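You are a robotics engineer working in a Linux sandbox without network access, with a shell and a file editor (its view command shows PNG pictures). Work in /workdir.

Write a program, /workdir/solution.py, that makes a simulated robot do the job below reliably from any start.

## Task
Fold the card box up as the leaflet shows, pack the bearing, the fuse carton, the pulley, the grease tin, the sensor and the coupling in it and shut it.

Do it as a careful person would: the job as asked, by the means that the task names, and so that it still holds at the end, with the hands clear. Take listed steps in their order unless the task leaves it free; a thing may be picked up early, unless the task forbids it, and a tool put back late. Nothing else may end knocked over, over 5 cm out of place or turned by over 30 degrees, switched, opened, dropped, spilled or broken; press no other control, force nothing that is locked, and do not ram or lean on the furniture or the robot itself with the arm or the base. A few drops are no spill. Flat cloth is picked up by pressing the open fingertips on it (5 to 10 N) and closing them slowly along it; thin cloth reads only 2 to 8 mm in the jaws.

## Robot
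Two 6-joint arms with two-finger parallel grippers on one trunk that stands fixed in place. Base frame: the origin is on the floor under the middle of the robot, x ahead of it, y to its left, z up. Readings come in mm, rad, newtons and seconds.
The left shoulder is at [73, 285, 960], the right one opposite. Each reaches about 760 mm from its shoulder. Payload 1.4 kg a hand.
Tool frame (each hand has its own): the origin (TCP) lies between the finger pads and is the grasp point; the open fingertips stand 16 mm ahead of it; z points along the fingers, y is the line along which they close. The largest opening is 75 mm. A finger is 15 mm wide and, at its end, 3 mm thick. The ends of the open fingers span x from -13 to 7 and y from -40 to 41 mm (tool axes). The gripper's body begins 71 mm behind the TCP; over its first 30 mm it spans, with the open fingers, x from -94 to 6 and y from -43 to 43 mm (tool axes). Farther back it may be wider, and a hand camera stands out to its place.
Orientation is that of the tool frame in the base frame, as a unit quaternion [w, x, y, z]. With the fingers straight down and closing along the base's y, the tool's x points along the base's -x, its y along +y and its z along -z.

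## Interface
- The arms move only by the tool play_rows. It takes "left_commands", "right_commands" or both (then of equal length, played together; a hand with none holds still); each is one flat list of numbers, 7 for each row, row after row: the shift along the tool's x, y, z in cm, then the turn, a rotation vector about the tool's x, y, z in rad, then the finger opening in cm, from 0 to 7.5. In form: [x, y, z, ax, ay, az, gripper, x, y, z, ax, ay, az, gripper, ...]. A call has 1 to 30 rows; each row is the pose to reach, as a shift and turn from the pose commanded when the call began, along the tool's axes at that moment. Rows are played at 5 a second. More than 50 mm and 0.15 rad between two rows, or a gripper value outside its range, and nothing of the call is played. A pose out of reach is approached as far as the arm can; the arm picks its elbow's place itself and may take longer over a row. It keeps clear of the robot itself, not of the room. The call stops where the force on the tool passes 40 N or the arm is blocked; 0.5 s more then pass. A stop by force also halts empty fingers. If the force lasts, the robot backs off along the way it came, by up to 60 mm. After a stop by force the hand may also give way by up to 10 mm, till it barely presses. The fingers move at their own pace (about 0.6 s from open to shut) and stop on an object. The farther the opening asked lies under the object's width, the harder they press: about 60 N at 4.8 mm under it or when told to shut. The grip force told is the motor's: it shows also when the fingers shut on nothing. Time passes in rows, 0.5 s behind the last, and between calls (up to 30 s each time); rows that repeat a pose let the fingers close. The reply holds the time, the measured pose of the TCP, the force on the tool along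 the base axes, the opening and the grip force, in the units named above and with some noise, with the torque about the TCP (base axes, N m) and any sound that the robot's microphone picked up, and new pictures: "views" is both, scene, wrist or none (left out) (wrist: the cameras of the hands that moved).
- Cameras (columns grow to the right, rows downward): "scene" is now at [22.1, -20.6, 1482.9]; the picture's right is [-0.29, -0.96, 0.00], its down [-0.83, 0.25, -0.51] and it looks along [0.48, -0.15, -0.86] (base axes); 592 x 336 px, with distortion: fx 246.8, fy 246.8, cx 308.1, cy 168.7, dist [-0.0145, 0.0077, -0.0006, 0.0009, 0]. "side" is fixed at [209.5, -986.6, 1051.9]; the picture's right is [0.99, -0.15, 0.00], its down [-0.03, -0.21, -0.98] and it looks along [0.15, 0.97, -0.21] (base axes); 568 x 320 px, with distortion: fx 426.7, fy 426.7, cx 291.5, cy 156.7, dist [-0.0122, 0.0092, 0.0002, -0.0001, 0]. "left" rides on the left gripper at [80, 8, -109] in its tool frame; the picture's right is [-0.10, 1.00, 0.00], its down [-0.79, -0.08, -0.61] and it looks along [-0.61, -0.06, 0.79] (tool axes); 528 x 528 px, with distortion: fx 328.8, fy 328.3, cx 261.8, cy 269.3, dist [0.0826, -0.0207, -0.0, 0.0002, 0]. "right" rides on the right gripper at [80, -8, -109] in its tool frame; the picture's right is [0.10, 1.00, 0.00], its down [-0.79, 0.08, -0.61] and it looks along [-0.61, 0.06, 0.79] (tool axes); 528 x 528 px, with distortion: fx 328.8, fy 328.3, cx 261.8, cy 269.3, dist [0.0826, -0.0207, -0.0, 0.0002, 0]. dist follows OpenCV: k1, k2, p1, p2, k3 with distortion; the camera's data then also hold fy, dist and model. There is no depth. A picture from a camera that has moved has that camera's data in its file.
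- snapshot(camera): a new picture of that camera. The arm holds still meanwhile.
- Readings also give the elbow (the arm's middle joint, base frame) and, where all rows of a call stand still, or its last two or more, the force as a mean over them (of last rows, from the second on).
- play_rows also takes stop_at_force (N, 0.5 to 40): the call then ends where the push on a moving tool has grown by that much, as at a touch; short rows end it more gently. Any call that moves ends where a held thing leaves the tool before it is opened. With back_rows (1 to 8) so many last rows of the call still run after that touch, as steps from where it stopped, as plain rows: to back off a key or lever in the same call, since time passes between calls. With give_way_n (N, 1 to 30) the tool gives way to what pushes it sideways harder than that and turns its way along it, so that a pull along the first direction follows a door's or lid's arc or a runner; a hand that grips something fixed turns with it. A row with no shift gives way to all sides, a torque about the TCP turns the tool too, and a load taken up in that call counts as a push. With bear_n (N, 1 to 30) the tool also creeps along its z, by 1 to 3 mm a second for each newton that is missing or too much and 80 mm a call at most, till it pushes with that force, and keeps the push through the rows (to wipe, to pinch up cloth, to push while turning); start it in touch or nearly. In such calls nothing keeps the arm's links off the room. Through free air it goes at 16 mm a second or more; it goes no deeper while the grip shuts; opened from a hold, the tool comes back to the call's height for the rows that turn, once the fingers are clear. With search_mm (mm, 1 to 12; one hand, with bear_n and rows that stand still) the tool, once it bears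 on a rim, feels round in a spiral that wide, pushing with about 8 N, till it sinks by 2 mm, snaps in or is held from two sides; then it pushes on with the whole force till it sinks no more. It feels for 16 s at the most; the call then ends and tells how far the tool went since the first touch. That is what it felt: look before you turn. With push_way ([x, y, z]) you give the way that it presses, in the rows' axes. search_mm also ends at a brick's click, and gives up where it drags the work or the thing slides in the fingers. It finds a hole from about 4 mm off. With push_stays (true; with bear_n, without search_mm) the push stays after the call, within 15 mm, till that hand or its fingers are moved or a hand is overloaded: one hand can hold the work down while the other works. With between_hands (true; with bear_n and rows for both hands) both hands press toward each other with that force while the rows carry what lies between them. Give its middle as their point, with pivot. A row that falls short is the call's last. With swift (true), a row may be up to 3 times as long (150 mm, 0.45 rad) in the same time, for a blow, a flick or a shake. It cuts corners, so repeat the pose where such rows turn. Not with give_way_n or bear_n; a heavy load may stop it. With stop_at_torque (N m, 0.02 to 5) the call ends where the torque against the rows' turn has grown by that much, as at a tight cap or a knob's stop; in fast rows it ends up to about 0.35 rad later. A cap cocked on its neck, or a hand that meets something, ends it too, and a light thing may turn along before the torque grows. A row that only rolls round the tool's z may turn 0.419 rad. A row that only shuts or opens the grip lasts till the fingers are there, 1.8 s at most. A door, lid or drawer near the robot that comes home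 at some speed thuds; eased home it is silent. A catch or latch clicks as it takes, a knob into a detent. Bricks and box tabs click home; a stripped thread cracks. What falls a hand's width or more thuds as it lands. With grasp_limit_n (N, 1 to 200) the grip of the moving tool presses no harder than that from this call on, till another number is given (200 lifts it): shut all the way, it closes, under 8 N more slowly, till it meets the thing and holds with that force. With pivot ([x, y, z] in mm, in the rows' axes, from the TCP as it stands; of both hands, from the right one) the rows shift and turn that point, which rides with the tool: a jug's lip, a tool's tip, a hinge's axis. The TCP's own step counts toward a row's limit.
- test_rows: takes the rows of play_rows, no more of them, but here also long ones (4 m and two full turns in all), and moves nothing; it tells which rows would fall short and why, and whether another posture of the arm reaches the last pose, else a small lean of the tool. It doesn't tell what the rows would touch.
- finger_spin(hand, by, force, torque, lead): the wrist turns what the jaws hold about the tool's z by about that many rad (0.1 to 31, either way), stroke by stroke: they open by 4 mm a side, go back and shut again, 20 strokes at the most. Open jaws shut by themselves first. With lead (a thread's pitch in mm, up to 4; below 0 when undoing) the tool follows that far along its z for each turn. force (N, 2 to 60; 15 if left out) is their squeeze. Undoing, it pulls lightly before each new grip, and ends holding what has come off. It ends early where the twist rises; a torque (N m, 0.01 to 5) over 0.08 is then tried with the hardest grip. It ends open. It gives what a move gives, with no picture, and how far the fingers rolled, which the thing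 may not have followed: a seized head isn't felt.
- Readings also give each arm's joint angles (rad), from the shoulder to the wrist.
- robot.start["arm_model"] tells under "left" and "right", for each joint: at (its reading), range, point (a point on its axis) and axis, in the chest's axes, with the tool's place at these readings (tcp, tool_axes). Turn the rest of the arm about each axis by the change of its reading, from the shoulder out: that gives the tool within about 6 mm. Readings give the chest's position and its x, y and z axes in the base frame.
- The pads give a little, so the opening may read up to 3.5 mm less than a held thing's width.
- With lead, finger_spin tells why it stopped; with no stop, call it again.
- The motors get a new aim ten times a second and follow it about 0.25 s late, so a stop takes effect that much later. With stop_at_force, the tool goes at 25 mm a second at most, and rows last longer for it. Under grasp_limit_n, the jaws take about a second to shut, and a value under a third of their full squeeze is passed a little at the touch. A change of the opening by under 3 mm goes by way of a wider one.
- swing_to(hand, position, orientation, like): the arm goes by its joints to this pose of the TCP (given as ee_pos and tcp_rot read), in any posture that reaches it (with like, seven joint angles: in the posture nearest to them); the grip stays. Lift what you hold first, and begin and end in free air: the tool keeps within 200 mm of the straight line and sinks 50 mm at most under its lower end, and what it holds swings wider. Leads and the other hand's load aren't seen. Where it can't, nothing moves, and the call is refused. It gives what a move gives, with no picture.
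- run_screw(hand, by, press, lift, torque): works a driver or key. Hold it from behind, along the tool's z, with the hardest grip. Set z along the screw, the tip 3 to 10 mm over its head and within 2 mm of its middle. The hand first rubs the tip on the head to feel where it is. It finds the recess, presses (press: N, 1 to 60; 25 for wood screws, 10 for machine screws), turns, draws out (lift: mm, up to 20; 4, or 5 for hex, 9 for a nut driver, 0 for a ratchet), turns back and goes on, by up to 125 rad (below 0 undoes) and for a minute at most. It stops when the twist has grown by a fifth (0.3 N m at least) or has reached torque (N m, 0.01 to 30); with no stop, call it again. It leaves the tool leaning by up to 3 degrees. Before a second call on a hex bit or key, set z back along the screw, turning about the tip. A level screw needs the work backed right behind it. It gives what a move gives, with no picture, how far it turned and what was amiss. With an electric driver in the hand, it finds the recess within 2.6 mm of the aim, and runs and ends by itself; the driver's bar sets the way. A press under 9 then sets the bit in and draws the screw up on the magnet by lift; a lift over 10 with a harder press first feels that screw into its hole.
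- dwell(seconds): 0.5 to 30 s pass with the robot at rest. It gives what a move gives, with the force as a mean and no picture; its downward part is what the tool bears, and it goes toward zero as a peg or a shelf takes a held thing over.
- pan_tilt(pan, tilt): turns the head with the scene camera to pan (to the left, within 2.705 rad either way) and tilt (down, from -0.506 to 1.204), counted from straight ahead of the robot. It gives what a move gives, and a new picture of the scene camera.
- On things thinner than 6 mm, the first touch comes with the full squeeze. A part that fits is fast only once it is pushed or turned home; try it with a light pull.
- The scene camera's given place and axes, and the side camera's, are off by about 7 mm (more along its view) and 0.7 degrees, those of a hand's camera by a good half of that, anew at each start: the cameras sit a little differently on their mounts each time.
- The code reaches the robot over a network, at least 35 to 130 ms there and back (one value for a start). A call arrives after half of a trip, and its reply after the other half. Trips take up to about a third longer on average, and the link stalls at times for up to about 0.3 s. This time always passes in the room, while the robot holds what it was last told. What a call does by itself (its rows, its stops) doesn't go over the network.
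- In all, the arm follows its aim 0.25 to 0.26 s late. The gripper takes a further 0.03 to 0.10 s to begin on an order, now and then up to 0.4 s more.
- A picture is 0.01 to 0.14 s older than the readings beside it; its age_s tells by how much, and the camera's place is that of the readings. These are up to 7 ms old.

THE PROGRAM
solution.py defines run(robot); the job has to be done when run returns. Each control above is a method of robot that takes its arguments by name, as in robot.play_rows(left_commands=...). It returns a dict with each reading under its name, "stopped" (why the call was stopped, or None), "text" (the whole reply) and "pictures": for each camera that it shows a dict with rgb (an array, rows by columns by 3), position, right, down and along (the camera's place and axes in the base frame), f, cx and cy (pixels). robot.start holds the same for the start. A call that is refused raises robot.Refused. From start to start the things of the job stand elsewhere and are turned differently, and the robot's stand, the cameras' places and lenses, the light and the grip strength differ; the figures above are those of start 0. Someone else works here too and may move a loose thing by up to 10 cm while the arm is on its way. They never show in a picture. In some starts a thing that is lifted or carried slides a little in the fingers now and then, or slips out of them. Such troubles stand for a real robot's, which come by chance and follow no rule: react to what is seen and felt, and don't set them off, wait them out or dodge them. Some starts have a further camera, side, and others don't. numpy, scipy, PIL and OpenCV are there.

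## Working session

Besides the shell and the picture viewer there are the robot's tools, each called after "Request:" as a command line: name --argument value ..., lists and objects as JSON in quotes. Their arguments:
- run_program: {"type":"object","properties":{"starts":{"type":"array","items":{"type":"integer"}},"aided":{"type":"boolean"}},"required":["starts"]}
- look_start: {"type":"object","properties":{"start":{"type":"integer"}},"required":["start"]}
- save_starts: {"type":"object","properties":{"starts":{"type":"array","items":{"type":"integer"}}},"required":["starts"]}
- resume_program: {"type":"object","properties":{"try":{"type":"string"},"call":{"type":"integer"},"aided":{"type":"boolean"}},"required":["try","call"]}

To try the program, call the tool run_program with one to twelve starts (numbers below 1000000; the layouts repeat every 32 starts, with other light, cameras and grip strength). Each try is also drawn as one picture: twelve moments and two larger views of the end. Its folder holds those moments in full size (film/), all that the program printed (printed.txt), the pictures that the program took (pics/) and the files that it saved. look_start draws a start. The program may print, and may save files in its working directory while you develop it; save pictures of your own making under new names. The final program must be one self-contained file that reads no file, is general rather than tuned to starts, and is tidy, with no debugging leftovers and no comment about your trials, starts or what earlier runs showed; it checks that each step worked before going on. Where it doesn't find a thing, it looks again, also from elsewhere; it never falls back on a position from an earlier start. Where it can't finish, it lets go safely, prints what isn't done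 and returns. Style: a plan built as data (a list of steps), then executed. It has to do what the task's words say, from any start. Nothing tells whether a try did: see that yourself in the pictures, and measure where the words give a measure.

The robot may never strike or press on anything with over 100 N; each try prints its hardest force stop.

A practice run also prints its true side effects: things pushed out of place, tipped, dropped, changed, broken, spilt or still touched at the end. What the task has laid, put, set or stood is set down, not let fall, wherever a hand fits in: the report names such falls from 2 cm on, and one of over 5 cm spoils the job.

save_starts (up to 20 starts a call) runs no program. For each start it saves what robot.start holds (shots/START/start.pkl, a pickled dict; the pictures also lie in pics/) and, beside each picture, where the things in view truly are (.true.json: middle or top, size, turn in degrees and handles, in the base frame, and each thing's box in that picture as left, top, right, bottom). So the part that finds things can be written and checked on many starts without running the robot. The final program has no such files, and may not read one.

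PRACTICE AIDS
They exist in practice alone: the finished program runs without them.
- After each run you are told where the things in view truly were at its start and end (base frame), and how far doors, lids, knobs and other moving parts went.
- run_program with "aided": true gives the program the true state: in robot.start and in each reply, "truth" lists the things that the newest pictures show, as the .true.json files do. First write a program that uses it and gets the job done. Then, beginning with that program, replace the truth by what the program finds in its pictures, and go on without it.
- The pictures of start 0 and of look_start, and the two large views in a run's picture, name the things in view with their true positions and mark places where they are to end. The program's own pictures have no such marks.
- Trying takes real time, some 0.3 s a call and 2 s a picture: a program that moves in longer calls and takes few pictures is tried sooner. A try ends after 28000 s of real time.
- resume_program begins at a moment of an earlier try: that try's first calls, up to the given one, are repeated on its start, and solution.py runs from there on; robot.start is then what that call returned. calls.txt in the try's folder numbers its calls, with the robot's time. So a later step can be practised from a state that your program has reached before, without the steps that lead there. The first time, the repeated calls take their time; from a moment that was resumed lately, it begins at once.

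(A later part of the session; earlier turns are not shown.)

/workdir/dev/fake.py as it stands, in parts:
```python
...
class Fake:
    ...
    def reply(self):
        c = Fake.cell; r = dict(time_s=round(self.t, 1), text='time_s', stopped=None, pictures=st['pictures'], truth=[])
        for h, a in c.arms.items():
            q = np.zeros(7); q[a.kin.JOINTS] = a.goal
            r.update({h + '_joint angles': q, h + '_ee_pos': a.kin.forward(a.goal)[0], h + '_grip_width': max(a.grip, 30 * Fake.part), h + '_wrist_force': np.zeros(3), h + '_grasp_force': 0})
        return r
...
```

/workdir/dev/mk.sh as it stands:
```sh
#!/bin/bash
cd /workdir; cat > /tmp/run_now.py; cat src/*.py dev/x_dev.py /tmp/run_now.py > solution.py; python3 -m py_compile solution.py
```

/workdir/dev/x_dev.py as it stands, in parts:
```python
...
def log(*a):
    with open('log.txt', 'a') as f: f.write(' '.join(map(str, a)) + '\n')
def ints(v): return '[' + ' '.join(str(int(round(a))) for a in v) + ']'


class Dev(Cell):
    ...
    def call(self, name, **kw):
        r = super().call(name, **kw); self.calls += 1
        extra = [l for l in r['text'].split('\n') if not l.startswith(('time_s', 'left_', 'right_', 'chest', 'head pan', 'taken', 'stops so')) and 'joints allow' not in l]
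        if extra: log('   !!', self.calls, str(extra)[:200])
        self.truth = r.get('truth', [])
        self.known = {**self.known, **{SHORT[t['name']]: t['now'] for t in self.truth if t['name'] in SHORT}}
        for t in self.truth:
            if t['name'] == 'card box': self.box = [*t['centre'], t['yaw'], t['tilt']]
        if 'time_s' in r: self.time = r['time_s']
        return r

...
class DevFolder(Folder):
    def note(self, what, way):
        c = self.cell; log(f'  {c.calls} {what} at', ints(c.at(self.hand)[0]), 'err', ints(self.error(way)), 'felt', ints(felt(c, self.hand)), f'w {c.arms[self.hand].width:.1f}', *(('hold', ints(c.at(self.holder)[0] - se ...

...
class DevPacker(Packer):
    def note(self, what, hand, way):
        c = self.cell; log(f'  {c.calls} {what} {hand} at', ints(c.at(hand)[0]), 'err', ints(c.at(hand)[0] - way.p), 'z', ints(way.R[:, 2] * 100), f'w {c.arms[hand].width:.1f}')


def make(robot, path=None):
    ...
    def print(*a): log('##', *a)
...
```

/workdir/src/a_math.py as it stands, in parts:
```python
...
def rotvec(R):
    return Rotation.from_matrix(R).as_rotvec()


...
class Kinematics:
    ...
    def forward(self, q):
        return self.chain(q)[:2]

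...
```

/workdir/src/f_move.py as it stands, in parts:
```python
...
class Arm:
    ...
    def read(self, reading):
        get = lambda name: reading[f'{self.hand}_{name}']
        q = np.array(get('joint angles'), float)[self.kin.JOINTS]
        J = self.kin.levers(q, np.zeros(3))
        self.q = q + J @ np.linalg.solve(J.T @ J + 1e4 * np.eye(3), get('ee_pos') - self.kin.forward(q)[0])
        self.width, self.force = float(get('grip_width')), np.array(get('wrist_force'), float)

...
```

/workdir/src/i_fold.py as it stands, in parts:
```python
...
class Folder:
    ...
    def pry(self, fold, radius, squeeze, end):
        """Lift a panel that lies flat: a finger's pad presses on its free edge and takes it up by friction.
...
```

Request:
run_program --starts '[1,2,30,3]' --aided true

```text
start 1: the program ran to its end; ended at 300 s after 146 calls; force stops 0; side effects: none; picture: runs/065_start1/film.png
truly, at the start (base frame, mm): card box middle [307.0, 73.0, 741.0], turned -76.0 degrees; bearing middle [477.0, -325.0, 752.0], turned 88.0 degrees; card box inside top [309.0, 73.0, 743.0], turned -76.0 degrees; fuse carton middle [488.0, -236.0, 753.0], turned 79.0 degrees; pulley middle [398.0, -316.0, 754.0], turned 83.0 degrees; grease tin middle [408.0, -226.0, 753.0], turned 95.0 degrees; sensor middle [318.0, -302.0, 753.0], turned 86.0 degrees; coupling middle [329.0, -217.0, 755.0], turned 83.0 degrees; card box right front ear middle [236.0, -65.0, 741.0], turned to -0.0 degrees (shut 90.0, open 0.0); card box right side middle [336.0, -40.0, 741.0], turned to 0.0 degrees (shut 90.0, open 0.0); card box front wall middle [209.0, 48.0, 741.0], turned to -0.0 degrees (shut 90.0, open 0.0); card box wall top middle [182.0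, 41.0, 741.0], turned to -0.0 degrees (shut 90.0, open 0.0); card box inner wall middle [155.0, 34.0, 741.0], turned to -0.0 degrees (shut 90.0, open 0.0); card box right back ear middle [433.0, -15.0, 741.0], turned to 0.0 degrees (shut 90.0, open 0.0); spares tray middle [403.0, -271.0, 746.0], turned 83.0 degrees; card box back wall middle [405.0, 98.0, 741.0], turned to -0.0 degrees (shut 90.0, open 0.0)
truly, at the end (base frame, mm): card box middle [307.0, 73.0, 741.0], turned -76.0 degrees; bearing middle [477.0, -325.0, 752.0], turned 88.0 degrees; card box inside top [309.0, 73.0, 743.0], turned -76.0 degrees; fuse carton middle [488.0, -236.0, 753.0], turned 79.0 degrees; pulley middle [398.0, -316.0, 754.0], turned 83.0 degrees; grease tin middle [408.0, -226.0, 753.0], turned 95.0 degrees; sensor middle [318.0, -302.0, 753.0], turned 86.0 degrees; coupling middle [329.0, -217.0, 755.0], turned 83.0 degrees; spares tray middle [403.0, -271.0, 746.0], turned 83.0 degrees; card box left side middle [279.0, 185.0, 747.0], turned to 13.0 degrees (shut 90.0, open 0.0); card box left back ear middle [377.0, 209.0, 747.0], turned to 0.1 degrees (shut 90.0, open 0.0); card box left front ear middle [180.0, 160.0, 747.0], turned to 0.0 degrees (shut 90.0, open 0.0); card box leaflet middle [599.0, 590.0, 873.0], turned -73.0 degrees
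truly, parts that move: card box right front ear turns from 90 (shut) to 0 (open) degrees: -0 at the start, -0 to 0.1 on the way, 0.1 at the end; card box right side turns from 90 (shut) to 0 (open) degrees: 0 at the start, 0 to 69.9 on the way, 26.9 at the end; card box front wall turns from 90 (shut) to 0 (open) degrees: -0 at the start, -0 to -0 on the way, 0 at the end; card box wall top turns from 90 (shut) to 0 (open) degrees: -0 at the start, -0 to -0 on the way, -0 at the end; card box inner wall turns from 90 (shut) to 0 (open) degrees: -0 at the start, -0 to -0 on the way, -0 at the end; card box right back ear turns from 90 (shut) to 0 (open) degrees: 0 at the start, 0 to 0.2 on the way, 0.2 at the end; card box back wall turns from 90 (shut) to 0 (open) degrees: -0 at the start, -0 to 0.1 on the way, 0.1 at the end; card box left side turns from 90 (shut) to 0 (open) degrees: 0 at the start, 0 to 33.1 on the way, 13 at the end

start 2: the program crashed; ended at 199 s after 95 calls; force stops 1, the hardest at 40 N; side effects: none; picture: runs/065_start2/film.png
truly, at the start (base frame, mm): card box middle [349.0, 152.0, 741.0], turned -64.0 degrees; bearing middle [319.0, -141.0, 752.0], turned -87.0 degrees; card box inside top [350.0, 152.0, 743.0], turned -64.0 degrees; fuse carton middle [317.0, -231.0, 753.0], turned -96.0 degrees; pulley middle [399.0, -143.0, 754.0], turned -92.0 degrees; grease tin middle [396.0, -233.0, 753.0], turned -80.0 degrees; sensor middle [479.0, -150.0, 753.0], turned -89.0 degrees; coupling middle [476.0, -236.0, 755.0], turned -92.0 degrees; card box front wall middle [258.0, 107.0, 741.0], turned to -0.0 degrees (shut 90.0, open 0.0); card box right side middle [400.0, 47.0, 741.0], turned to 0.0 degrees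 (shut 90.0, open 0.0); card box right front ear middle [308.0, 2.0, 741.0], turned to -0.0 degrees (shut 90.0, open 0.0); card box wall top middle [233.0, 95.0, 741.0], turned to -0.0 degrees (shut 90.0, open 0.0); spares tray middle [398.0, -188.0, 746.0], turned -92.0 degrees; card box inner wall middle [208.0, 83.0, 741.0], turned to -0.0 degrees (shut 90.0, open 0.0); card box back wall middle [440.0, 196.0, 741.0], turned to -0.0 degrees (shut 90.0, open 0.0); card box right back ear middle [490.0, 92.0, 741.0], turned to 0.0 degrees (shut 90.0, open 0.0)
truly, at the end (base frame, mm): card box middle [347.0, 154.0, 741.0], turned -64.0 degrees; bearing middle [319.0, -141.0, 752.0], turned -87.0 degrees; card box inside top [349.0, 155.0, 743.0], turned -64.0 degrees; fuse carton middle [317.0, -231.0, 753.0], turned -96.0 degrees; pulley middle [399.0, -143.0, 754.0], turned -92.0 degrees; grease tin middle [396.0, -233.0, 753.0], turned -80.0 degrees; sensor middle [479.0, -150.0, 753.0], turned -89.0 degrees; coupling middle [476.0, -236.0, 755.0], turned -92.0 degrees; card box left side middle [297.0, 259.0, 742.0], turned to 0.1 degrees (shut 90.0, open 0.0); card box left back ear middle [387.0, 302.0, 742.0], turned to 0.1 degrees (shut 90.0, open 0.0); card box left front ear middle [204.0, 214.0, 742.0], turned to 0.0 degrees (shut 90.0, open 0.0); card box left lid wing middle [481.0, 337.0, 742.0], turned to 0.0 degrees (shut 90.0, open 0.0); card box leaflet middle [589.0, 599.0, 873.0], turned -106.0 degrees
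truly, parts that move: card box front wall turns from 90 (shut) to 0 (open) degrees: -0 at the start, -0 to -0 on the way, 0 at the end; card box right side turns from 90 (shut) to 0 (open) degrees: 0 at the start, 0 to 38.9 on the way, 12.8 at the end; card box right front ear turns from 90 (shut) to 0 (open) degrees: -0 at the start, -0 to 0.1 on the way, 0 at the end; card box wall top turns from 90 (shut) to 0 (open) degrees: -0 at the start, -0 to -0 on the way, -0 at the end; card box inner wall turns from 90 (shut) to 0 (open) degrees: -0 at the start, -0 to -0 on the way, -0 at the end; card box back wall turns from 90 (shut) to 0 (open) degrees: -0 at the start, -0 to 0.1 on the way, 0 at the end; card box right back ear turns from 90 (shut) to 0 (open) degrees: 0 at the start, 0 to 0.1 on the way, 0.1 at the end; card box left side turns from 90 (shut) to 0 (open) degrees: 0 at the start, 0 to 0.1 on the way, 0.1 at the end
Traceback (most recent call last):
  File "solution.py", line 2411, in run
    f.begin(Stroke(edge.cost, [way(0, 10, 30, NO_FORCE, 'B7r')] + [w for v in V for w in (way(0, 8, 0, -5 * EZ, v), way(16, 0, 0, -V[v][1] * out, v))], [*carried_by(fold), 'base'], presses))
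    ~~~~~~~^^^^^^^^^^^^^^^^^^^^^^^^^^^^^^^^^^^^^^^^^^^^^^^^^^^^^^^^^^^^^^^^^^^^^^^^^^^^^^^^^^^^^^^^^^^^^^^^^^^^^^^^^^^^^^^^^^^^^^^^^^^^^^^^^^^^^^^^^^^^^^^^^^^^^^^^^^^^^^^^^^^^^^^^^^^^^^^^^^^
  File "solution.py", line 1636, in begin
    _, i, hand, choice, hold = self.station(judge)
    ^^^^^^^^^^^^^^^^^^^^^^^^
ValueError: not enough values to unpack (expected 5, got 1)

start 30: the program crashed; ended at 59 s after 33 calls; force stops 0; side effects: none; picture: runs/065_start30/film.png
truly, at the start (base frame, mm): card box middle [422.0, 59.0, 741.0], turned -92.0 degrees; bearing middle [550.0, -186.0, 752.0], turned 177.0 degrees; card box inside top [424.0, 59.0, 743.0], turned -92.0 degrees; fuse carton middle [461.0, -174.0, 753.0], turned 168.0 degrees; pulley middle [539.0, -265.0, 754.0], turned 172.0 degrees; grease tin middle [450.0, -253.0, 753.0], turned -176.0 degrees; sensor middle [524.0, -344.0, 753.0], turned 175.0 degrees; coupling middle [439.0, -332.0, 755.0], turned 172.0 degrees; card box inner wall middle [265.0, 65.0, 741.0], turned to 0.0 degrees (shut 90.0, open 0.0); card box wall top middle [293.0, 64.0, 741.0], turned to -0.0 degrees (shut 90.0, open 0.0); card box front wall middle [321.0, 63.0, 741.0], turned to -0.0 degrees (shut 90.0, open 0.0); card box right front ear middle [316.0, -53.0, 741.0], turned to -0.0 degrees (shut 90.0, open 0.0); card box right side middle [418.0, -57.0, 741.0], turned to 0.0 degrees (shut 90.0, open 0.0); card box left front ear middle [323.0, 179.0, 741.0], turned to -0.0 degrees (shut 90.0, open 0.0); spares tray middle [495.0, -259.0, 746.0], turned 172.0 degrees; card box left side middle [426.0, 176.0, 741.0], turned to 0.0 degrees (shut 90.0, open 0.0)
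truly, at the end (base frame, mm): card box middle [422.0, 59.0, 741.0], turned -92.0 degrees; bearing middle [550.0, -186.0, 752.0], turned 177.0 degrees; card box inside top [424.0, 59.0, 743.0], turned -92.0 degrees; fuse carton middle [461.0, -174.0, 753.0], turned 168.0 degrees; pulley middle [539.0, -265.0, 754.0], turned 172.0 degrees; grease tin middle [450.0, -253.0, 753.0], turned -176.0 degrees; sensor middle [524.0, -344.0, 753.0], turned 175.0 degrees; coupling middle [439.0, -332.0, 755.0], turned 172.0 degrees; card box left front ear middle [323.0, 179.0, 741.0], turned to -0.0 degrees (shut 90.0, open 0.0)
truly, parts that move: card box inner wall turns from 90 (shut) to 0 (open) degrees: 0 at the start, 0 to 0 on the way, 0 at the end; card box wall top turns from 90 (shut) to 0 (open) degrees: -0 at the start, -0 to -0 on the way, -0 at the end; card box front wall turns from 90 (shut) to 0 (open) degrees: -0 at the start, -0 to -0 on the way, -0 at the end; card box right front ear turns from 90 (shut) to 0 (open) degrees: -0 at the start, -0 to -0 on the way, -0 at the end; card box right side turns from 90 (shut) to 0 (open) degrees: 0 at the start, 0 to 0 on the way, 0 at the end; card box left front ear turns from 90 (shut) to 0 (open) degrees: -0 at the start, -0 to -0 on the way, -0 at the end; card box left side turns from 90 (shut) to 0 (open) degrees: 0 at the start, 0 to 0 on the way, 0 at the end; card box right back ear turns from 90 (shut) to 0 (open) degrees: 0 at the start, 0 to 0 on the way, 0 at the end
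Traceback (most recent call last):
  File "solution.py", line 2411, in run
    f.begin(Stroke(edge.cost, [way(0, 10, 30, NO_FORCE, 'B7r')] + [w for v in V for w in (way(0, 8, 0, -5 * EZ, v), way(16, 0, 0, -V[v][1] * out, v))], [*carried_by(fold), 'base'], presses))
    ~~~~~~~^^^^^^^^^^^^^^^^^^^^^^^^^^^^^^^^^^^^^^^^^^^^^^^^^^^^^^^^^^^^^^^^^^^^^^^^^^^^^^^^^^^^^^^^^^^^^^^^^^^^^^^^^^^^^^^^^^^^^^^^^^^^^^^^^^^^^^^^^^^^^^^^^^^^^^^^^^^^^^^^^^^^^^^^^^^^^^^^^^^
  File "solution.py", line 1636, in begin
    _, i, hand, choice, hold = self.station(judge)
    ^^^^^^^^^^^^^^^^^^^^^^^^
ValueError: not enough values to unpack (expected 5, got 1)

start 3: the program crashed; ended at 354 s after 173 calls; force stops 3, the hardest at 40 N; side effects: spares is still touched; picture: runs/065_start3/film.png
truly, at the start (base frame, mm): card box middle [377.0, 257.0, 741.0], turned -95.0 degrees; bearing middle [588.0, -80.0, 752.0], turned -178.0 degrees; card box inside top [379.0, 257.0, 743.0], turned -95.0 degrees; fuse carton middle [498.0, -75.0, 753.0], turned 173.0 degrees; pulley middle [584.0, -160.0, 754.0], turned 177.0 degrees; grease tin middle [494.0, -154.0, 753.0], turned -171.0 degrees; sensor middle [575.0, -240.0, 753.0], turned 180.0 degrees; coupling middle [489.0, -234.0, 755.0], turned 177.0 degrees; card box right side middle [368.0, 141.0, 741.0], turned to 0.0 degrees (shut 90.0, open 0.0); card box right front ear middle [266.0, 149.0, 741.0], turned to -0.0 degrees (shut 90.0, open 0.0); card box right back ear middle [468.0, 133.0, 741.0], turned to 0.0 degrees (shut 90.0, open 0.0); card box front wall middle [276.0, 265.0, 741.0], turned to -0.0 degrees (shut 90.0, open 0.0); spares tray middle [539.0, -157.0, 746.0], turned 177.0 degrees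; card box wall top middle [248.0, 267.0, 741.0], turned to -0.0 degrees (shut 90.0, open 0.0); card box inner wall middle [221.0, 269.0, 741.0], turned to -0.0 degrees (shut 90.0, open 0.0); card box back wall middle [478.0, 249.0, 741.0], turned to -0.0 degrees (shut 90.0, open 0.0)
truly, at the end (base frame, mm): card box middle [377.0, 277.0, 741.0], turned -96.0 degrees; bearing middle [588.0, -80.0, 752.0], turned -178.0 degrees; card box inside top [378.0, 277.0, 743.0], turned -96.0 degrees; fuse carton middle [498.0, -75.0, 753.0], turned 173.0 degrees; pulley middle [584.0, -160.0, 754.0], turned 177.0 degrees; grease tin middle [494.0, -154.0, 753.0], turned -171.0 degrees; sensor middle [575.0, -240.0, 753.0], turned 180.0 degrees; coupling middle [489.0, -234.0, 755.0], turned 177.0 degrees; card box left side middle [389.0, 392.0, 749.0], turned to 16.5 degrees (shut 90.0, open 0.0); card box right side middle [365.0, 164.0, 752.0], turned to 24.1 degrees (shut 90.0, open 0.0); card box left front ear middle [287.0, 402.0, 749.0], turned to 0.1 degrees (shut 90.0, open 0.0); card box left back ear middle [489.0, 381.0, 749.0], turned to 0.3 degrees (shut 90.0, open 0.0); card box right front ear middle [263.0, 175.0, 751.0], turned to -0.0 degrees (shut 90.0, open 0.0); card box front wall middle [276.0, 288.0, 742.0], turned to 0.1 degrees (shut 90.0, open 0.0); card box right back ear middle [465.0, 153.0, 751.0], turned to 0.0 degrees (shut 90.0, open 0.0); card box back wall middle [477.0, 266.0, 741.0], turned to 0.0 degrees (shut 90.0, open 0.0)
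truly, parts that move: card box right side turns from 90 (shut) to 0 (open) degrees: 0 at the start, 0 to 30.4 on the way, 24.1 at the end; card box right front ear turns from 90 (shut) to 0 (open) degrees: -0 at the start, -0 to -0 on the way, -0 at the end; card box right back ear turns from 90 (shut) to 0 (open) degrees: 0 at the start, 0 to 0.1 on the way, 0 at the end; card box front wall turns from 90 (shut) to 0 (open) degrees: -0 at the start, -0 to 0.2 on the way, 0.1 at the end; card box wall top turns from 90 (shut) to 0 (open) degrees: -0 at the start, -0.1 to -0 on the way, -0.1 at the end; card box inner wall turns from 90 (shut) to 0 (open) degrees: -0 at the start, -0 to -0 on the way, -0 at the end; card box back wall turns from 90 (shut) to 0 (open) degrees: -0 at the start, -0 to 0.3 on the way, 0 at the end; card box left front ear turns from 90 (shut) to 0 (open) degrees: -0 at the start, -0 to 0.2 on the way, 0.1 at the end
Traceback (most recent call last):
  File "solution.py", line 2422, in run
    f.work(*[way(a, 0, 0, np.interp(a, (0, 9), (.3, 2)) * EZ - H * out, v) for a in (0, 1.5, 4, 7, 10, 13, *range(16, end + 1, 4))]); s += say(' L')
    ~~~~~~^^^^^^^^^^^^^^^^^^^^^^^^^^^^^^^^^^^^^^^^^^^^^^^^^^^^^^^^^^^^^^^^^^^^^^^^^^^^^^^^^^^^^^^^^^^^^^^^^^^^^^^^^^^^^^^^^^^^^^^^^^
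  File "solution.py", line 1688, in work
    self.cell.move(plan)
    ~~~~~~~~~~~~~~^^^^^^
  File "solution.py", line 1009, in move
    self.play(tracks, **options)
    ~~~~~~~~~^^^^^^^^^^^^^^^^^^^
  File "solution.py", line 985, in play
    raise Trouble(reply['stopped'] or 'a pose was out of reach')
<run_path>.Trouble: a pose was out of reach

During handling of the above exception, another exception occurred:

Traceback (most recent call last):
  File "solution.py", line 2427, in run
    except Trouble as e: log('R', s, e); f.work(way(0, 10, 30, NO_FORCE, v, 20))
                                         ~~~~~~^^^^^^^^^^^^^^^^^^^^^^^^^^^^^^^^^
  File "solution.py", line 1688, in work
    self.cell.move(plan)
    ~~~~~~~~~~~~~~^^^^^^
  File "solution.py", line 1009, in move
    self.play(tracks, **options)
    ~~~~~~~~~^^^^^^^^^^^^^^^^^^^
  File "solution.py", line 985, in play
    raise Trouble(reply['stopped'] or 'a pose was out of reach')
<run_path>.Trouble: stopped in row 7 (right hand): the arm was blocked (hand on something outside); the commanded pose is now the measured one
```

```bash
cd /workdir; for d in runs/065*; do echo $d; grep "^R\|^side" $d/log.txt | python3 -c "
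import sys,re,collections
D=collections.defaultdict(list)
for l in sys.stdin:
    if not l.startswith('R'): print(l.strip()); continue
    w=l.split(); a=re.findall(r' L .*\[([-0-9.]*)\]\$', l.strip())
    D[w[2]].append(w[3]+('*' if w[4]!='16:' else '')+':'+(str(round(float(a[0]))) if a and a[0] else 'E' if ' L ' not in l else '?'))
for k,v in D.items(): print(k,*v)
"; done
```

```text
runs/065_start1
side_r A45:0 B7r:0 C6:9 D45s:0 E7r11:15 F20s:2 A45:13 B7r:15 C6:12 D45s:10 E7r11:20 F20s:16 A45*:70
side_l A45:0 B7r:17 C6:18 D45s:21 E7r11:33
runs/065_start2
side_r A45:0 B7r:0 C6:0 D45s:E E7r11:17 F20s:4 A45:19 B7r:22 C6:17 D45s:19 E7r11:39
runs/065_start3
side_r A45:E B7r:12 C6:E D45s:E E7r11:17 F20s:E A45:E B7r:E C6:E D45s:21 E7r11:E F20s:E A45*:E
side_l A45:14 B7r:12 C6:11 D45s:0 E7r11:14 F20s:1 A45:E B7r:12 C6:12 D45s:11 E7r11:12 F20s:1 A45*:6 A45*:E E7r11*:E
runs/065_start30
```

```bash
cd /workdir; grep -v "settle\|glance\|table at" runs/065_start3/log.txt | cut -c1-200 | head -40; grep "^R" runs/065_start2/log.txt | cut -c1-200
```

```text
SURVEY 34 t 54 cpu 12 [387 259 -95] [9.6 2.4 0.2]  lying 6 packed 0
  station [387 259 -95]2.2 1 1.0s
> 34 right p [127 0 34] z [-12 17 -98] x [2 98 17] hold [-36 0 4] [23 -18 -96] [-4 -98 17] -20
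   !! 44 ['stopped in row 11 (right hand): the force on the tool passed its limit at 40 N (the readings are from after the stop); the commanded pose is now the measured one']
R 43 side_r A45 16:  stopped in row 11 (right hand): the force on the tool passed its limit at 40 N (the readings are from after the stop); the commanded pose is now the measured one
R 45 side_r B7r 16: T [148.   -5.2  -0.9] F[0 1 -5] [0.0] E [137.9  -3.4   1.1] F[-8 1 -5] [-0.0] L [130.9  -0.2  16.9] F[-6 0 3] [11.9]
   !! 52 ['stopped in row 7 (right hand): the arm was blocked (hand on something outside); the commanded pose is now the measured one']
R 49 side_r C6 16: T [148.4  -3.7  -1. ] F[0 0 -5] [1.1] E [137.5  -4.1   1. ] F[-7 1 -4] [1.0] stopped in row 7 (right hand): the arm was blocked (hand on something outside); the commanded pose is no
   !! 56 ['stopped in row 7 (right hand): the arm was blocked (hand on something outside); the commanded pose is now the measured one']
R 53 side_r D45s 16: T [141.9   1.3  -0.1] F[6 -3 -1] [0.0] E [139.3   2.4   1.9] F[-4 -1 -1] [-0.0] stopped in row 7 (right hand): the arm was blocked (hand on something outside); the commanded pose 
R 57 side_r E7r11 16: T [145.8  -5.9   0.2] F[1 0 -4] [0.5] E [135.   -4.1   3. ] F[-10 0 -2] [0.5] L [51.5 -5.3 59. ] F[-1 1 -2] [17.2]
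   !! 64 ['stopped in row 7 (right hand): the arm was blocked (hand on something outside); the commanded pose is now the measured one']
R 61 side_r F20s 16: T [144.8  -4.2   0.4] F[1 0 -4] [13.2] E [133.6  -8.4   2.7] F[-5 1 -3] [13.3] stopped in row 7 (right hand): the arm was blocked (hand on something outside); the commanded pose i
   !! 68 ['stopped in row 7 (right hand): the arm was blocked (hand on something outside); the commanded pose is now the measured one']
R 65 side_r A45 16: T [142.2  -0.4   0. ] F[7 -4 1] [20.2] E [113.9 -14.7  14.8] F[1 -1 2] [30.4] stopped in row 7 (right hand): the arm was blocked (hand on something outside); the commanded pose is 
R 69 side_r B7r 16: T [145.7   1.1   1.2] F[1 -1 -4] [14.3] E [121.3  -4.    6.2] F[-5 0 -2] [18.4]
R 72 side_r C6 16: T [146.7  -0.5  -0.2] F[1 0 -5] [21.5] E [120.3  -2.4   4.8] F[-4 0 -2] [21.2]
R 76 side_r D45s 16: T [144.1   0.4   0.4] F[4 -2 -2] [22.2] E [141.3   1.2   2.8] F[-7 0 -4] [22.0] L [89.8  2.3 71.6] F[-1 0 -2] [21.1]
R 80 side_r E7r11 16: T [145.6   1.8   1. ] F[1 -1 -4] [13.8] E [119.7  -3.3   9. ] F[-10 1 -4] [20.0]
   !! 86 ['stopped in row 7 (right hand): the arm was blocked (hand on something outside); the commanded pose is now the measured one']
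R 83 side_r F20s 16: T [145.7  -2.9   0.4] F[0 0 -6] [11.7] E [119.2  -5.5   8.9] F[-4 0 -2] [22.3] stopped in row 7 (right hand): the arm was blocked (hand on something outside); the commanded pose i
R 87 side_r A45 44: T [141.4  -0.9   0.1] F[7 -4 0] [24.3] E [107.6 -16.9  19.5] F[3 -2 3] [28.2]
SURVEY 101 t 202 cpu 18 [384 284 -96] [ 7.5  1.6 -0.4] side_r:23(24) lying 6 packed 0
  station [384 284 -96]1.8 1 0.5s
> 101 left p [-127 0 33] z [12 0 -99] x [0 -100 0] hold [54 0 5] [-38 16 -91] [87 40 -29] -16
R 110 side_l A45 16: T [-151.1    5.5    0.4] F[1 0 -6] [1.2] E [-139.4    4.3    1.5] F[8 0 -3] [1.1] L [-136.5    3.    15.8] F[9 0 1] [14.0]
R 114 side_l B7r 16: T [-148.3    2.    -1.6] F[0 0 -7] [0.0] E [-136.7    1.3   -1. ] F[7 0 -4] [0.0] L [-135.9    2.3   11.4] F[7 0 0] [12.2]
R 119 side_l C6 16: T [-149.2    2.9   -1.4] F[0 0 -6] [-0.0] E [-137.1    2.    -0.8] F[6 0 -4] [0.0] L [-135.6    1.9   11.8] F[6 0 1] [11.2]
R 123 side_l D45s 16: T [-149.4    3.8    0.7] F[0 0 -6] [0.0] E [-137.8    6.4    1.7] F[5 0 -2] [-0.0] L [-105.4   -4.4   36.9] F[0 1 0] [0.1]
R 127 side_l E7r11 16: T [-149.1    1.3   -1.5] F[0 0 -7] [0.1] E [-133.4    1.1   -1.1] F[11 0 -4] [0.1] L [-132.3    1.7   11.7] F[10 0 0] [14.0]
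R 132 side_l F20s 16: T [-148.8    2.1   -0.7] F[0 0 -6] [0.1] E [-134.9    1.9    0.1] F[6 0 -3] [-0.0] L [-100.1   -7.5   26.6] F[1 0 -1] [1.0]
   !! 138 ['stopped in row 5 (left hand): the force on the tool passed its limit at 40 N (the readings are from after the stop); the commanded pose is now the measured one']
R 136 side_l A45 16: T [-151.9    6.2    0.5] F[1 0 -7] [1.0] stopped in row 5 (left hand): the force on the tool passed its limit at 40 N (the readings are from after the stop); the commanded pose is
R 139 side_l B7r 16: T [-149.9   -1.9   -1.8] F[0 0 -6] [1.0] E [-135.     0.1   -0.3] F[7 0 -4] [1.0] L [-133.9   -0.1    9.2] F[7 0 4] [12.4]
R 144 side_l C6 16: T [-149.2   -1.4   -1.2] F[0 0 -5] [1.1] E [-135.2   -1.4   -0.5] F[6 0 -3] [1.1] L [-133.8   -1.    10.1] F[6 0 2] [11.7]
R 148 side_l D45s 16: T [-150.7    0.3   -0. ] F[1 0 -6] [0.2] E [-136.4    2.3    1.5] F[5 -1 -2] [-0.0] L [-134.4    2.    12.4] F[5 -1 3] [11.3]
R 152 side_l E7r11 16: T [-149.8   -1.5   -1.8] F[0 0 -6] [-0.0] E [-132.8   -0.6   -1. ] F[11 0 -3] [-0.0] L [-132.    -0.3    9.2] F[10 0 3] [11.6]
R 157 side_l F20s 16: T [-148.5   -0.5   -1.3] F[0 0 -5] [-0.0] E [-134.8    0.2    0.3] F[6 0 -4] [-0.0] L [-98.5 -10.2  23.4] F[0 0 0] [1.1]
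R 161 side_l A45 44: T [-149.1    1.3    0.2] F[0 0 -6] [1.1] E [-134.9    2.3    1.5] F[8 -1 -2] [0.6] L [-77.3 -15.   49.7] F[1 0 -1] [6.5]
   !! 167 ['stopped in row 5 (left hand): the force on the tool passed its limit at 40 N (the readings are from after the stop); the commanded pose is now the measured one']
R 41 side_r A45 16: T [148.7  -7.3   1.5] F[-1 1 -5] [0.0] E [137.1  -6.    4.2] F[-8 0 -2] [-0.0] L [96.6 -9.8 33.4] F[-1 0 0] [-0.0]
R 45 side_r B7r 16: T [150.9  -3.1   1.2] F[-1 0 -5] [0.0] E [135.3  -2.9   2.1] F[-7 1 -5] [-0.0] L [87.4  6.6 21.2] F[0 0 2] [-0.0]
R 49 side_r C6 16: T [152.4  -2.8   1.4] F[-1 0 -5] [0.0] E [135.7  -4.3   1.9] F[-6 0 -2] [-0.0] L [96.5 -0.9 19. ] F[-1 0 4] [-0.0]
R 53 side_r D45s 16: T [149.8  -6.7   1.9] F[-1 1 -5] [0.0] stopped in row 6 (right hand): the force on the tool passed its limit at 40 N (the readings are from after the stop); the commanded pose is 
R 56 side_r E7r11 16: T [150.5  -1.8   1.2] F[0 0 -4] [0.0] E [133.9  -2.5   2.5] F[-11 0 -4] [-0.0] L [131.   -2.2  16.8] F[-10 0 3] [17.4]
R 60 side_r F20s 16: T [148.5  -1.9   1.8] F[0 0 -5] [1.5] E [136.6  -1.7   3. ] F[-6 0 -3] [0.1] L [102.5  -4.8  28.2] F[-1 0 2] [3.8]
R 64 side_r A45 16: T [150.3  -4.7   1.9] F[-1 1 -5] [3.8] E [130.9  -7.5   3.9] F[-6 1 -1] [9.9] L [128.6  -7.2  11.9] F[-7 0 2] [19.3]
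R 68 side_r B7r 16: T [149.1  -1.7   1.6] F[0 0 -4] [5.9] E [134.9  -2.3   2.1] F[-7 0 -4] [5.8] L [132.9  -1.9  15.6] F[-7 0 4] [21.8]
R 72 side_r C6 16: T [150.4  -2.2   1.4] F[0 0 -4] [7.3] E [134.9  -2.7   2.7] F[-6 1 -4] [7.3] L [133.4  -2.7  11.7] F[-6 0 2] [17.3]
R 76 side_r D45s 16: T [149.3  -1.9   2. ] F[0 0 -5] [7.1] E [132.7  -5.9   3.9] F[-4 0 -1] [8.8] L [128.7  -6.4  11.8] F[-3 -1 3] [18.9]
R 80 side_r E7r11 16: T [150.7  -0.4   1.4] F[0 0 -5] [7.3] E [132.6  -1.6   2.6] F[-11 0 -3] [7.2] L [124.1  -1.1  27. ] F[-10 1 0] [38.9]
```

```bash
cd /workdir; ls runs/061_start30 | grep -v "^p[0-9]" | tr '\n' ' '; sed -n '460,468p' runs/061_start30/calls.txt | cut -c1-300; ls runs/061_start30/film; du -sh runs; df -h . | tail -1
```

```text
calls.txt film film.png log.txt pics printed.txt solution.py state_115.pkl state_158.pkl state_201.pkl state_245.pkl state_283.pkl state_308.pkl state_326.pkl state_346.pkl state_359.pkl state_374.pkl state_386.pkl state_399.pkl state_419.pkl state_438.pkl state_45.pkl state_453.pkl state_474.pkl state_495.pkl state_516.pkl state_537.pkl state_70.pkl state_94.pkl 460 1140.7 s play_rows
461 1141.5 s play_rows
462 1141.5 s snapshot
463 1144.0 s play_rows
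464 1147.7 s play_rows
465 1149.9 s play_rows
466 1152.9 s play_rows
467 1157.1 s play_rows
468 1157.2 s snapshot
00_0s.png
01_64s.png
02_131s.png
03_230s.png
04_427s.png
05_577s.png
06_748s.png
07_894s.png
08_1002s.png
09_1069s.png
10_1206s.png
11_1317s.png
1.2G	runs
/dev/vda        252G  2.8G   79G   4% /
```

```bash
cd /workdir; python3 - <<'E'
s=open('dev/x_dev.py').read()
s=s.replace("""        r = super().call(name, **kw); self.calls += 1
""","""        r = super().call(name, **kw); self.calls += 1
        if r.get('stopped'):
            for h, a in self.arms.items():
                (p0, R0), (p1, R1) = a.kin.forward(a.q), a.kin.forward(a.told)
                log('   lag', h, ints(p1 - p0), round(np.linalg.norm(p1 - p0)), round(np.linalg.norm(rotvec(R0.T @ R1)), 2), ints((a.told - a.q) * 1000), ints(a.force), len(kw.get(h + '_commands', [])) // 7)
""")
open('dev/x_dev.py','w').write(s)
E
dev/mk.sh <<'E'


def run(robot):
    c, l, f, p, plan = make(robot, '/workdir/runs/061_start30/state_453.pkl')
    def work(*ways):
        for w in ways:
            Folder.work(f, w); a = c.arms[f.hand]; (p0, R0), (p1, R1) = a.kin.forward(a.q), a.kin.forward(a.told)
            f.note(f'lag {np.linalg.norm(p1 - p0):.0f} {np.linalg.norm(rotvec(R0.T @ R1)):.2f}', w)
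    f.work = work
    try: f.pry('front', 101.2, 9, 40)
    except Trouble as e: print(e, c.reply['text'][:900])
E
```

```text
(no output)
```

Request:
resume_program --try "061_start30" --call 453 --aided true

```text
start 30: the program ran to its end; ended at 1149 s after 19 calls; force stops 0; side effects: none; picture: runs/066_start30/film.png
truly, at the start (base frame, mm): card box middle [422.0, 59.0, 741.0], turned -92.0 degrees; bearing middle [550.0, -186.0, 752.0], turned 177.0 degrees; card box inside top [424.0, 59.0, 743.0], turned -92.0 degrees; fuse carton middle [461.0, -174.0, 753.0], turned 168.0 degrees; pulley middle [539.0, -265.0, 754.0], turned 172.0 degrees; grease tin middle [450.0, -253.0, 753.0], turned -176.0 degrees; sensor middle [524.0, -344.0, 753.0], turned 175.0 degrees; coupling middle [439.0, -332.0, 755.0], turned 172.0 degrees; card box inner wall middle [265.0, 65.0, 741.0], turned to 0.0 degrees (shut 90.0, open 0.0); card box wall top middle [293.0, 64.0, 741.0], turned to -0.0 degrees (shut 90.0, open 0.0); card box front wall middle [321.0, 63.0, 741.0], turned to -0.0 degrees (shut 90.0, open 0.0); card box right front ear middle [316.0, -53.0, 741.0], turned to -0.0 degrees (shut 90.0, open 0.0); card box right side middle [418.0, -57.0, 741.0], turned to 0.0 degrees (shut 90.0, open 0.0); card box left front ear middle [323.0, 179.0, 741.0], turned to -0.0 degrees (shut 90.0, open 0.0); spares tray middle [495.0, -259.0, 746.0], turned 172.0 degrees; card box left side middle [426.0, 176.0, 741.0], turned to 0.0 degrees (shut 90.0, open 0.0)
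truly, at the end (base frame, mm): card box middle [432.0, 93.0, 741.0], turned -106.0 degrees; bearing middle [550.0, -186.0, 752.0], turned 177.0 degrees; card box inside top [434.0, 92.0, 743.0], turned -106.0 degrees; fuse carton middle [461.0, -174.0, 753.0], turned 168.0 degrees; pulley middle [539.0, -265.0, 754.0], turned 172.0 degrees; grease tin middle [450.0, -253.0, 753.0], turned -176.0 degrees; sensor middle [524.0, -344.0, 753.0], turned 175.0 degrees; coupling middle [439.0, -332.0, 755.0], turned 172.0 degrees; card box inner wall middle [282.0, 136.0, 743.0], turned to -0.0 degrees (shut 90.0, open 0.0); card box wall top middle [308.0, 128.0, 742.0], turned to 0.0 degrees (shut 90.0, open 0.0); card box front wall middle [335.0, 121.0, 742.0], turned to 0.9 degrees (shut 90.0, open 0.0); card box right side middle [406.0, 1.0, 766.0], turned to 81.3 degrees (shut 90.0, open 0.0); card box right back ear middle [486.0, 7.0, 770.0], turned to 85.8 degrees (shut 90.0, open 0.0); card box left side middle [459.0, 185.0, 766.0], turned to 79.5 degrees (shut 90.0, open 0.0); card box back wall middle [529.0, 65.0, 742.0], turned to 0.0 degrees (shut 90.0, open 0.0); card box right front ear middle [339.0, 50.0, 770.0], turned to 81.0 degrees (shut 90.0, open 0.0)
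truly, parts that move: card box inner wall turns from 90 (shut) to 0 (open) degrees: 0 at the start, 0 to 0 on the way, -0 at the end; card box wall top turns from 90 (shut) to 0 (open) degrees: -0 at the start, -0 to -0 on the way, 0 at the end; card box front wall turns from 90 (shut) to 0 (open) degrees: -0 at the start, -0 to 0.9 on the way, 0.9 at the end; card box right front ear turns from 90 (shut) to 0 (open) degrees: -0 at the start, -1 to 137.6 on the way, 81 at the end; card box right side turns from 90 (shut) to 0 (open) degrees: 0 at the start, 0 to 138.2 on the way, 81.3 at the end; card box left front ear turns from 90 (shut) to 0 (open) degrees: -0 at the start, -11.1 to 141.2 on the way, 83.3 at the end; card box left side turns from 90 (shut) to 0 (open) degrees: 0 at the start, 0 to 139.9 on the way, 79.5 at the end; card box right back ear turns from 90 (shut) to 0 (open) degrees: 0 at the start, -7.6 to 145.9 on the way, 85.8 at the end
stopped in row 1 (left hand): the arm was blocked (hand on something outside); the commanded pose is now the measured one time_s: 1148.7
left_ee_pos: [280.2, 143.7, 760.6]
left_tcp_rot: [0.049, -0.626, 0.778, -0.026]
left_wrist_force: [-0.6, 0.1, -0.2]
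left_wrist_torque: [0.04, 0.04, -0.04]
left_grip_width: 47.8
left_grasp_force: 0.1
left_joint angles: [0.504, 0.295, 0.0, 2.506, 0.255, 1.641, 1.857]
left_elbow: [145.1, 253.0, 1213.0]
right_ee_pos: [426.2, 108.7, 770.8]
right_tcp_rot: [0.021, -0.008, 0.978, 0.209]
right_wrist_force: [-2.9, -3.1, 1.2]
right_wrist_torque: [0.08, -0.04, 0.0]
right_grip_width: 0.0
right_grasp_force: 39.3
right_joint angles: [0.702, 1.169, 0.0, 0.915, 0.745, 1.281, 0.731]
right_elbow: [260.9, -130.0, 1063.0]
left joints allow a turn about the tool's z of: [4.189, -0.175]
right joints allow a turn about the tool's z of: [1.222, -2.793]
chest position: [-0.0, 0.1, 960.1]
chest axes: [[1.0, 0.0, 0.0], [0.0, 1.0, 0.0], [0.0, 0.0, 1.0]]
head pan, tilt: [0.0, 1.051]
stops so far: 1
sto
```

```bash
cd /workdir; cat runs/066*/log.txt | sed 's/side_[rl]:[78][0-9]//g; s/ear_..:8[0-9]//g; s/ 741 / /' | tr -s ' ' | cut -c1-170 | head -50
```

```text
 station [430 94 -106]1.5 1 1.3s
> 453 left p [0 -164 33] z [0 14 -99] x [100 0 0] hold [0 0 4] [-29 -12 -95] [33 -94 2] -20
 settle right [4 23 1 22 11 0] [4 13 8 -9 -6 9] [ -7.4 -5.9 -13.5] [-2.1 -1. -7.9]
 glance 457 right [ 3.5 1.7 -0.3]
 settle left [1 2 10 -5 -21 0] [4 13 8 -9 -9 9] [-5.1 -1.6 -1.6] [-1.8 0.3 -1.2]
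 glance 462 left [-2.3 -2.6 0.3]
 463 lag 4 0.02 at [-3 -160 12] err [-3 2 1] felt [2 1 -3] w 47.8 hold [1 -1 -5] box [431 92 -106 0]
 464 lag 5 0.02 at [-2 -159 5] err [-2 3 2] felt [2 1 -4] w 47.8 hold [1 -1 -5] box [431 92 -106 0]
 465 lag 9 0.03 at [-3 -159 5] err [-3 3 1] felt [1 1 -5] w 47.5 hold [1 -1 -5] box [431 92 -106 0]
 466 lag 17 0.06 at [-2 -159 5] err [-2 3 1] felt [1 0 -7] w 47.5 hold [1 -1 -5] box [431 92 -106 0]
 466 table at [-2 -159 5] err [-2 3 1] felt [1 0 -7] w 47.5 hold [1 -1 -5] box [431 92 -106 0]
 467 lag 13 0.03 at [-5 -156 4] err [-5 -2 -1] felt [1 2 -4] w 47.8 hold [0 -2 -5] box [431 92 -106 0]
 468 lag 77 0.26 at [-6 -153 5] err [-6 1 -1] felt [1 9 -5] w 48.5 hold [0 -4 -5] box [431 92 -106 0]
 469 lag 77 0.26 at [-6 -153 5] err [-6 1 -1] felt [1 9 -6] w 48.5 hold [0 -4 -6] box [431 92 -106 0]
 470 lag 86 0.29 at [-6 -153 5] err [-6 1 -1] felt [2 9 -3] w 48.5 hold [0 -4 -6] box [431 92 -106 0]
 471 lag 93 0.31 at [-6 -153 5] err [-6 1 -1] felt [2 9 -1] w 48.5 hold [0 -4 -6] box [432 92 -106 0]
 lag left [93 -36 47] 111 0.38 [-17 -38 -72 -258 40 38] [-1 0 0] 1
 lag right [-63 -51 -71] 108 0.33 [23 117 44 170 50 -43] [-3 -3 1] 1
 !! 472 ['stopped in row 1 (left hand): the arm was blocked (hand on something outside); the commanded pose is now the measured one']
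```

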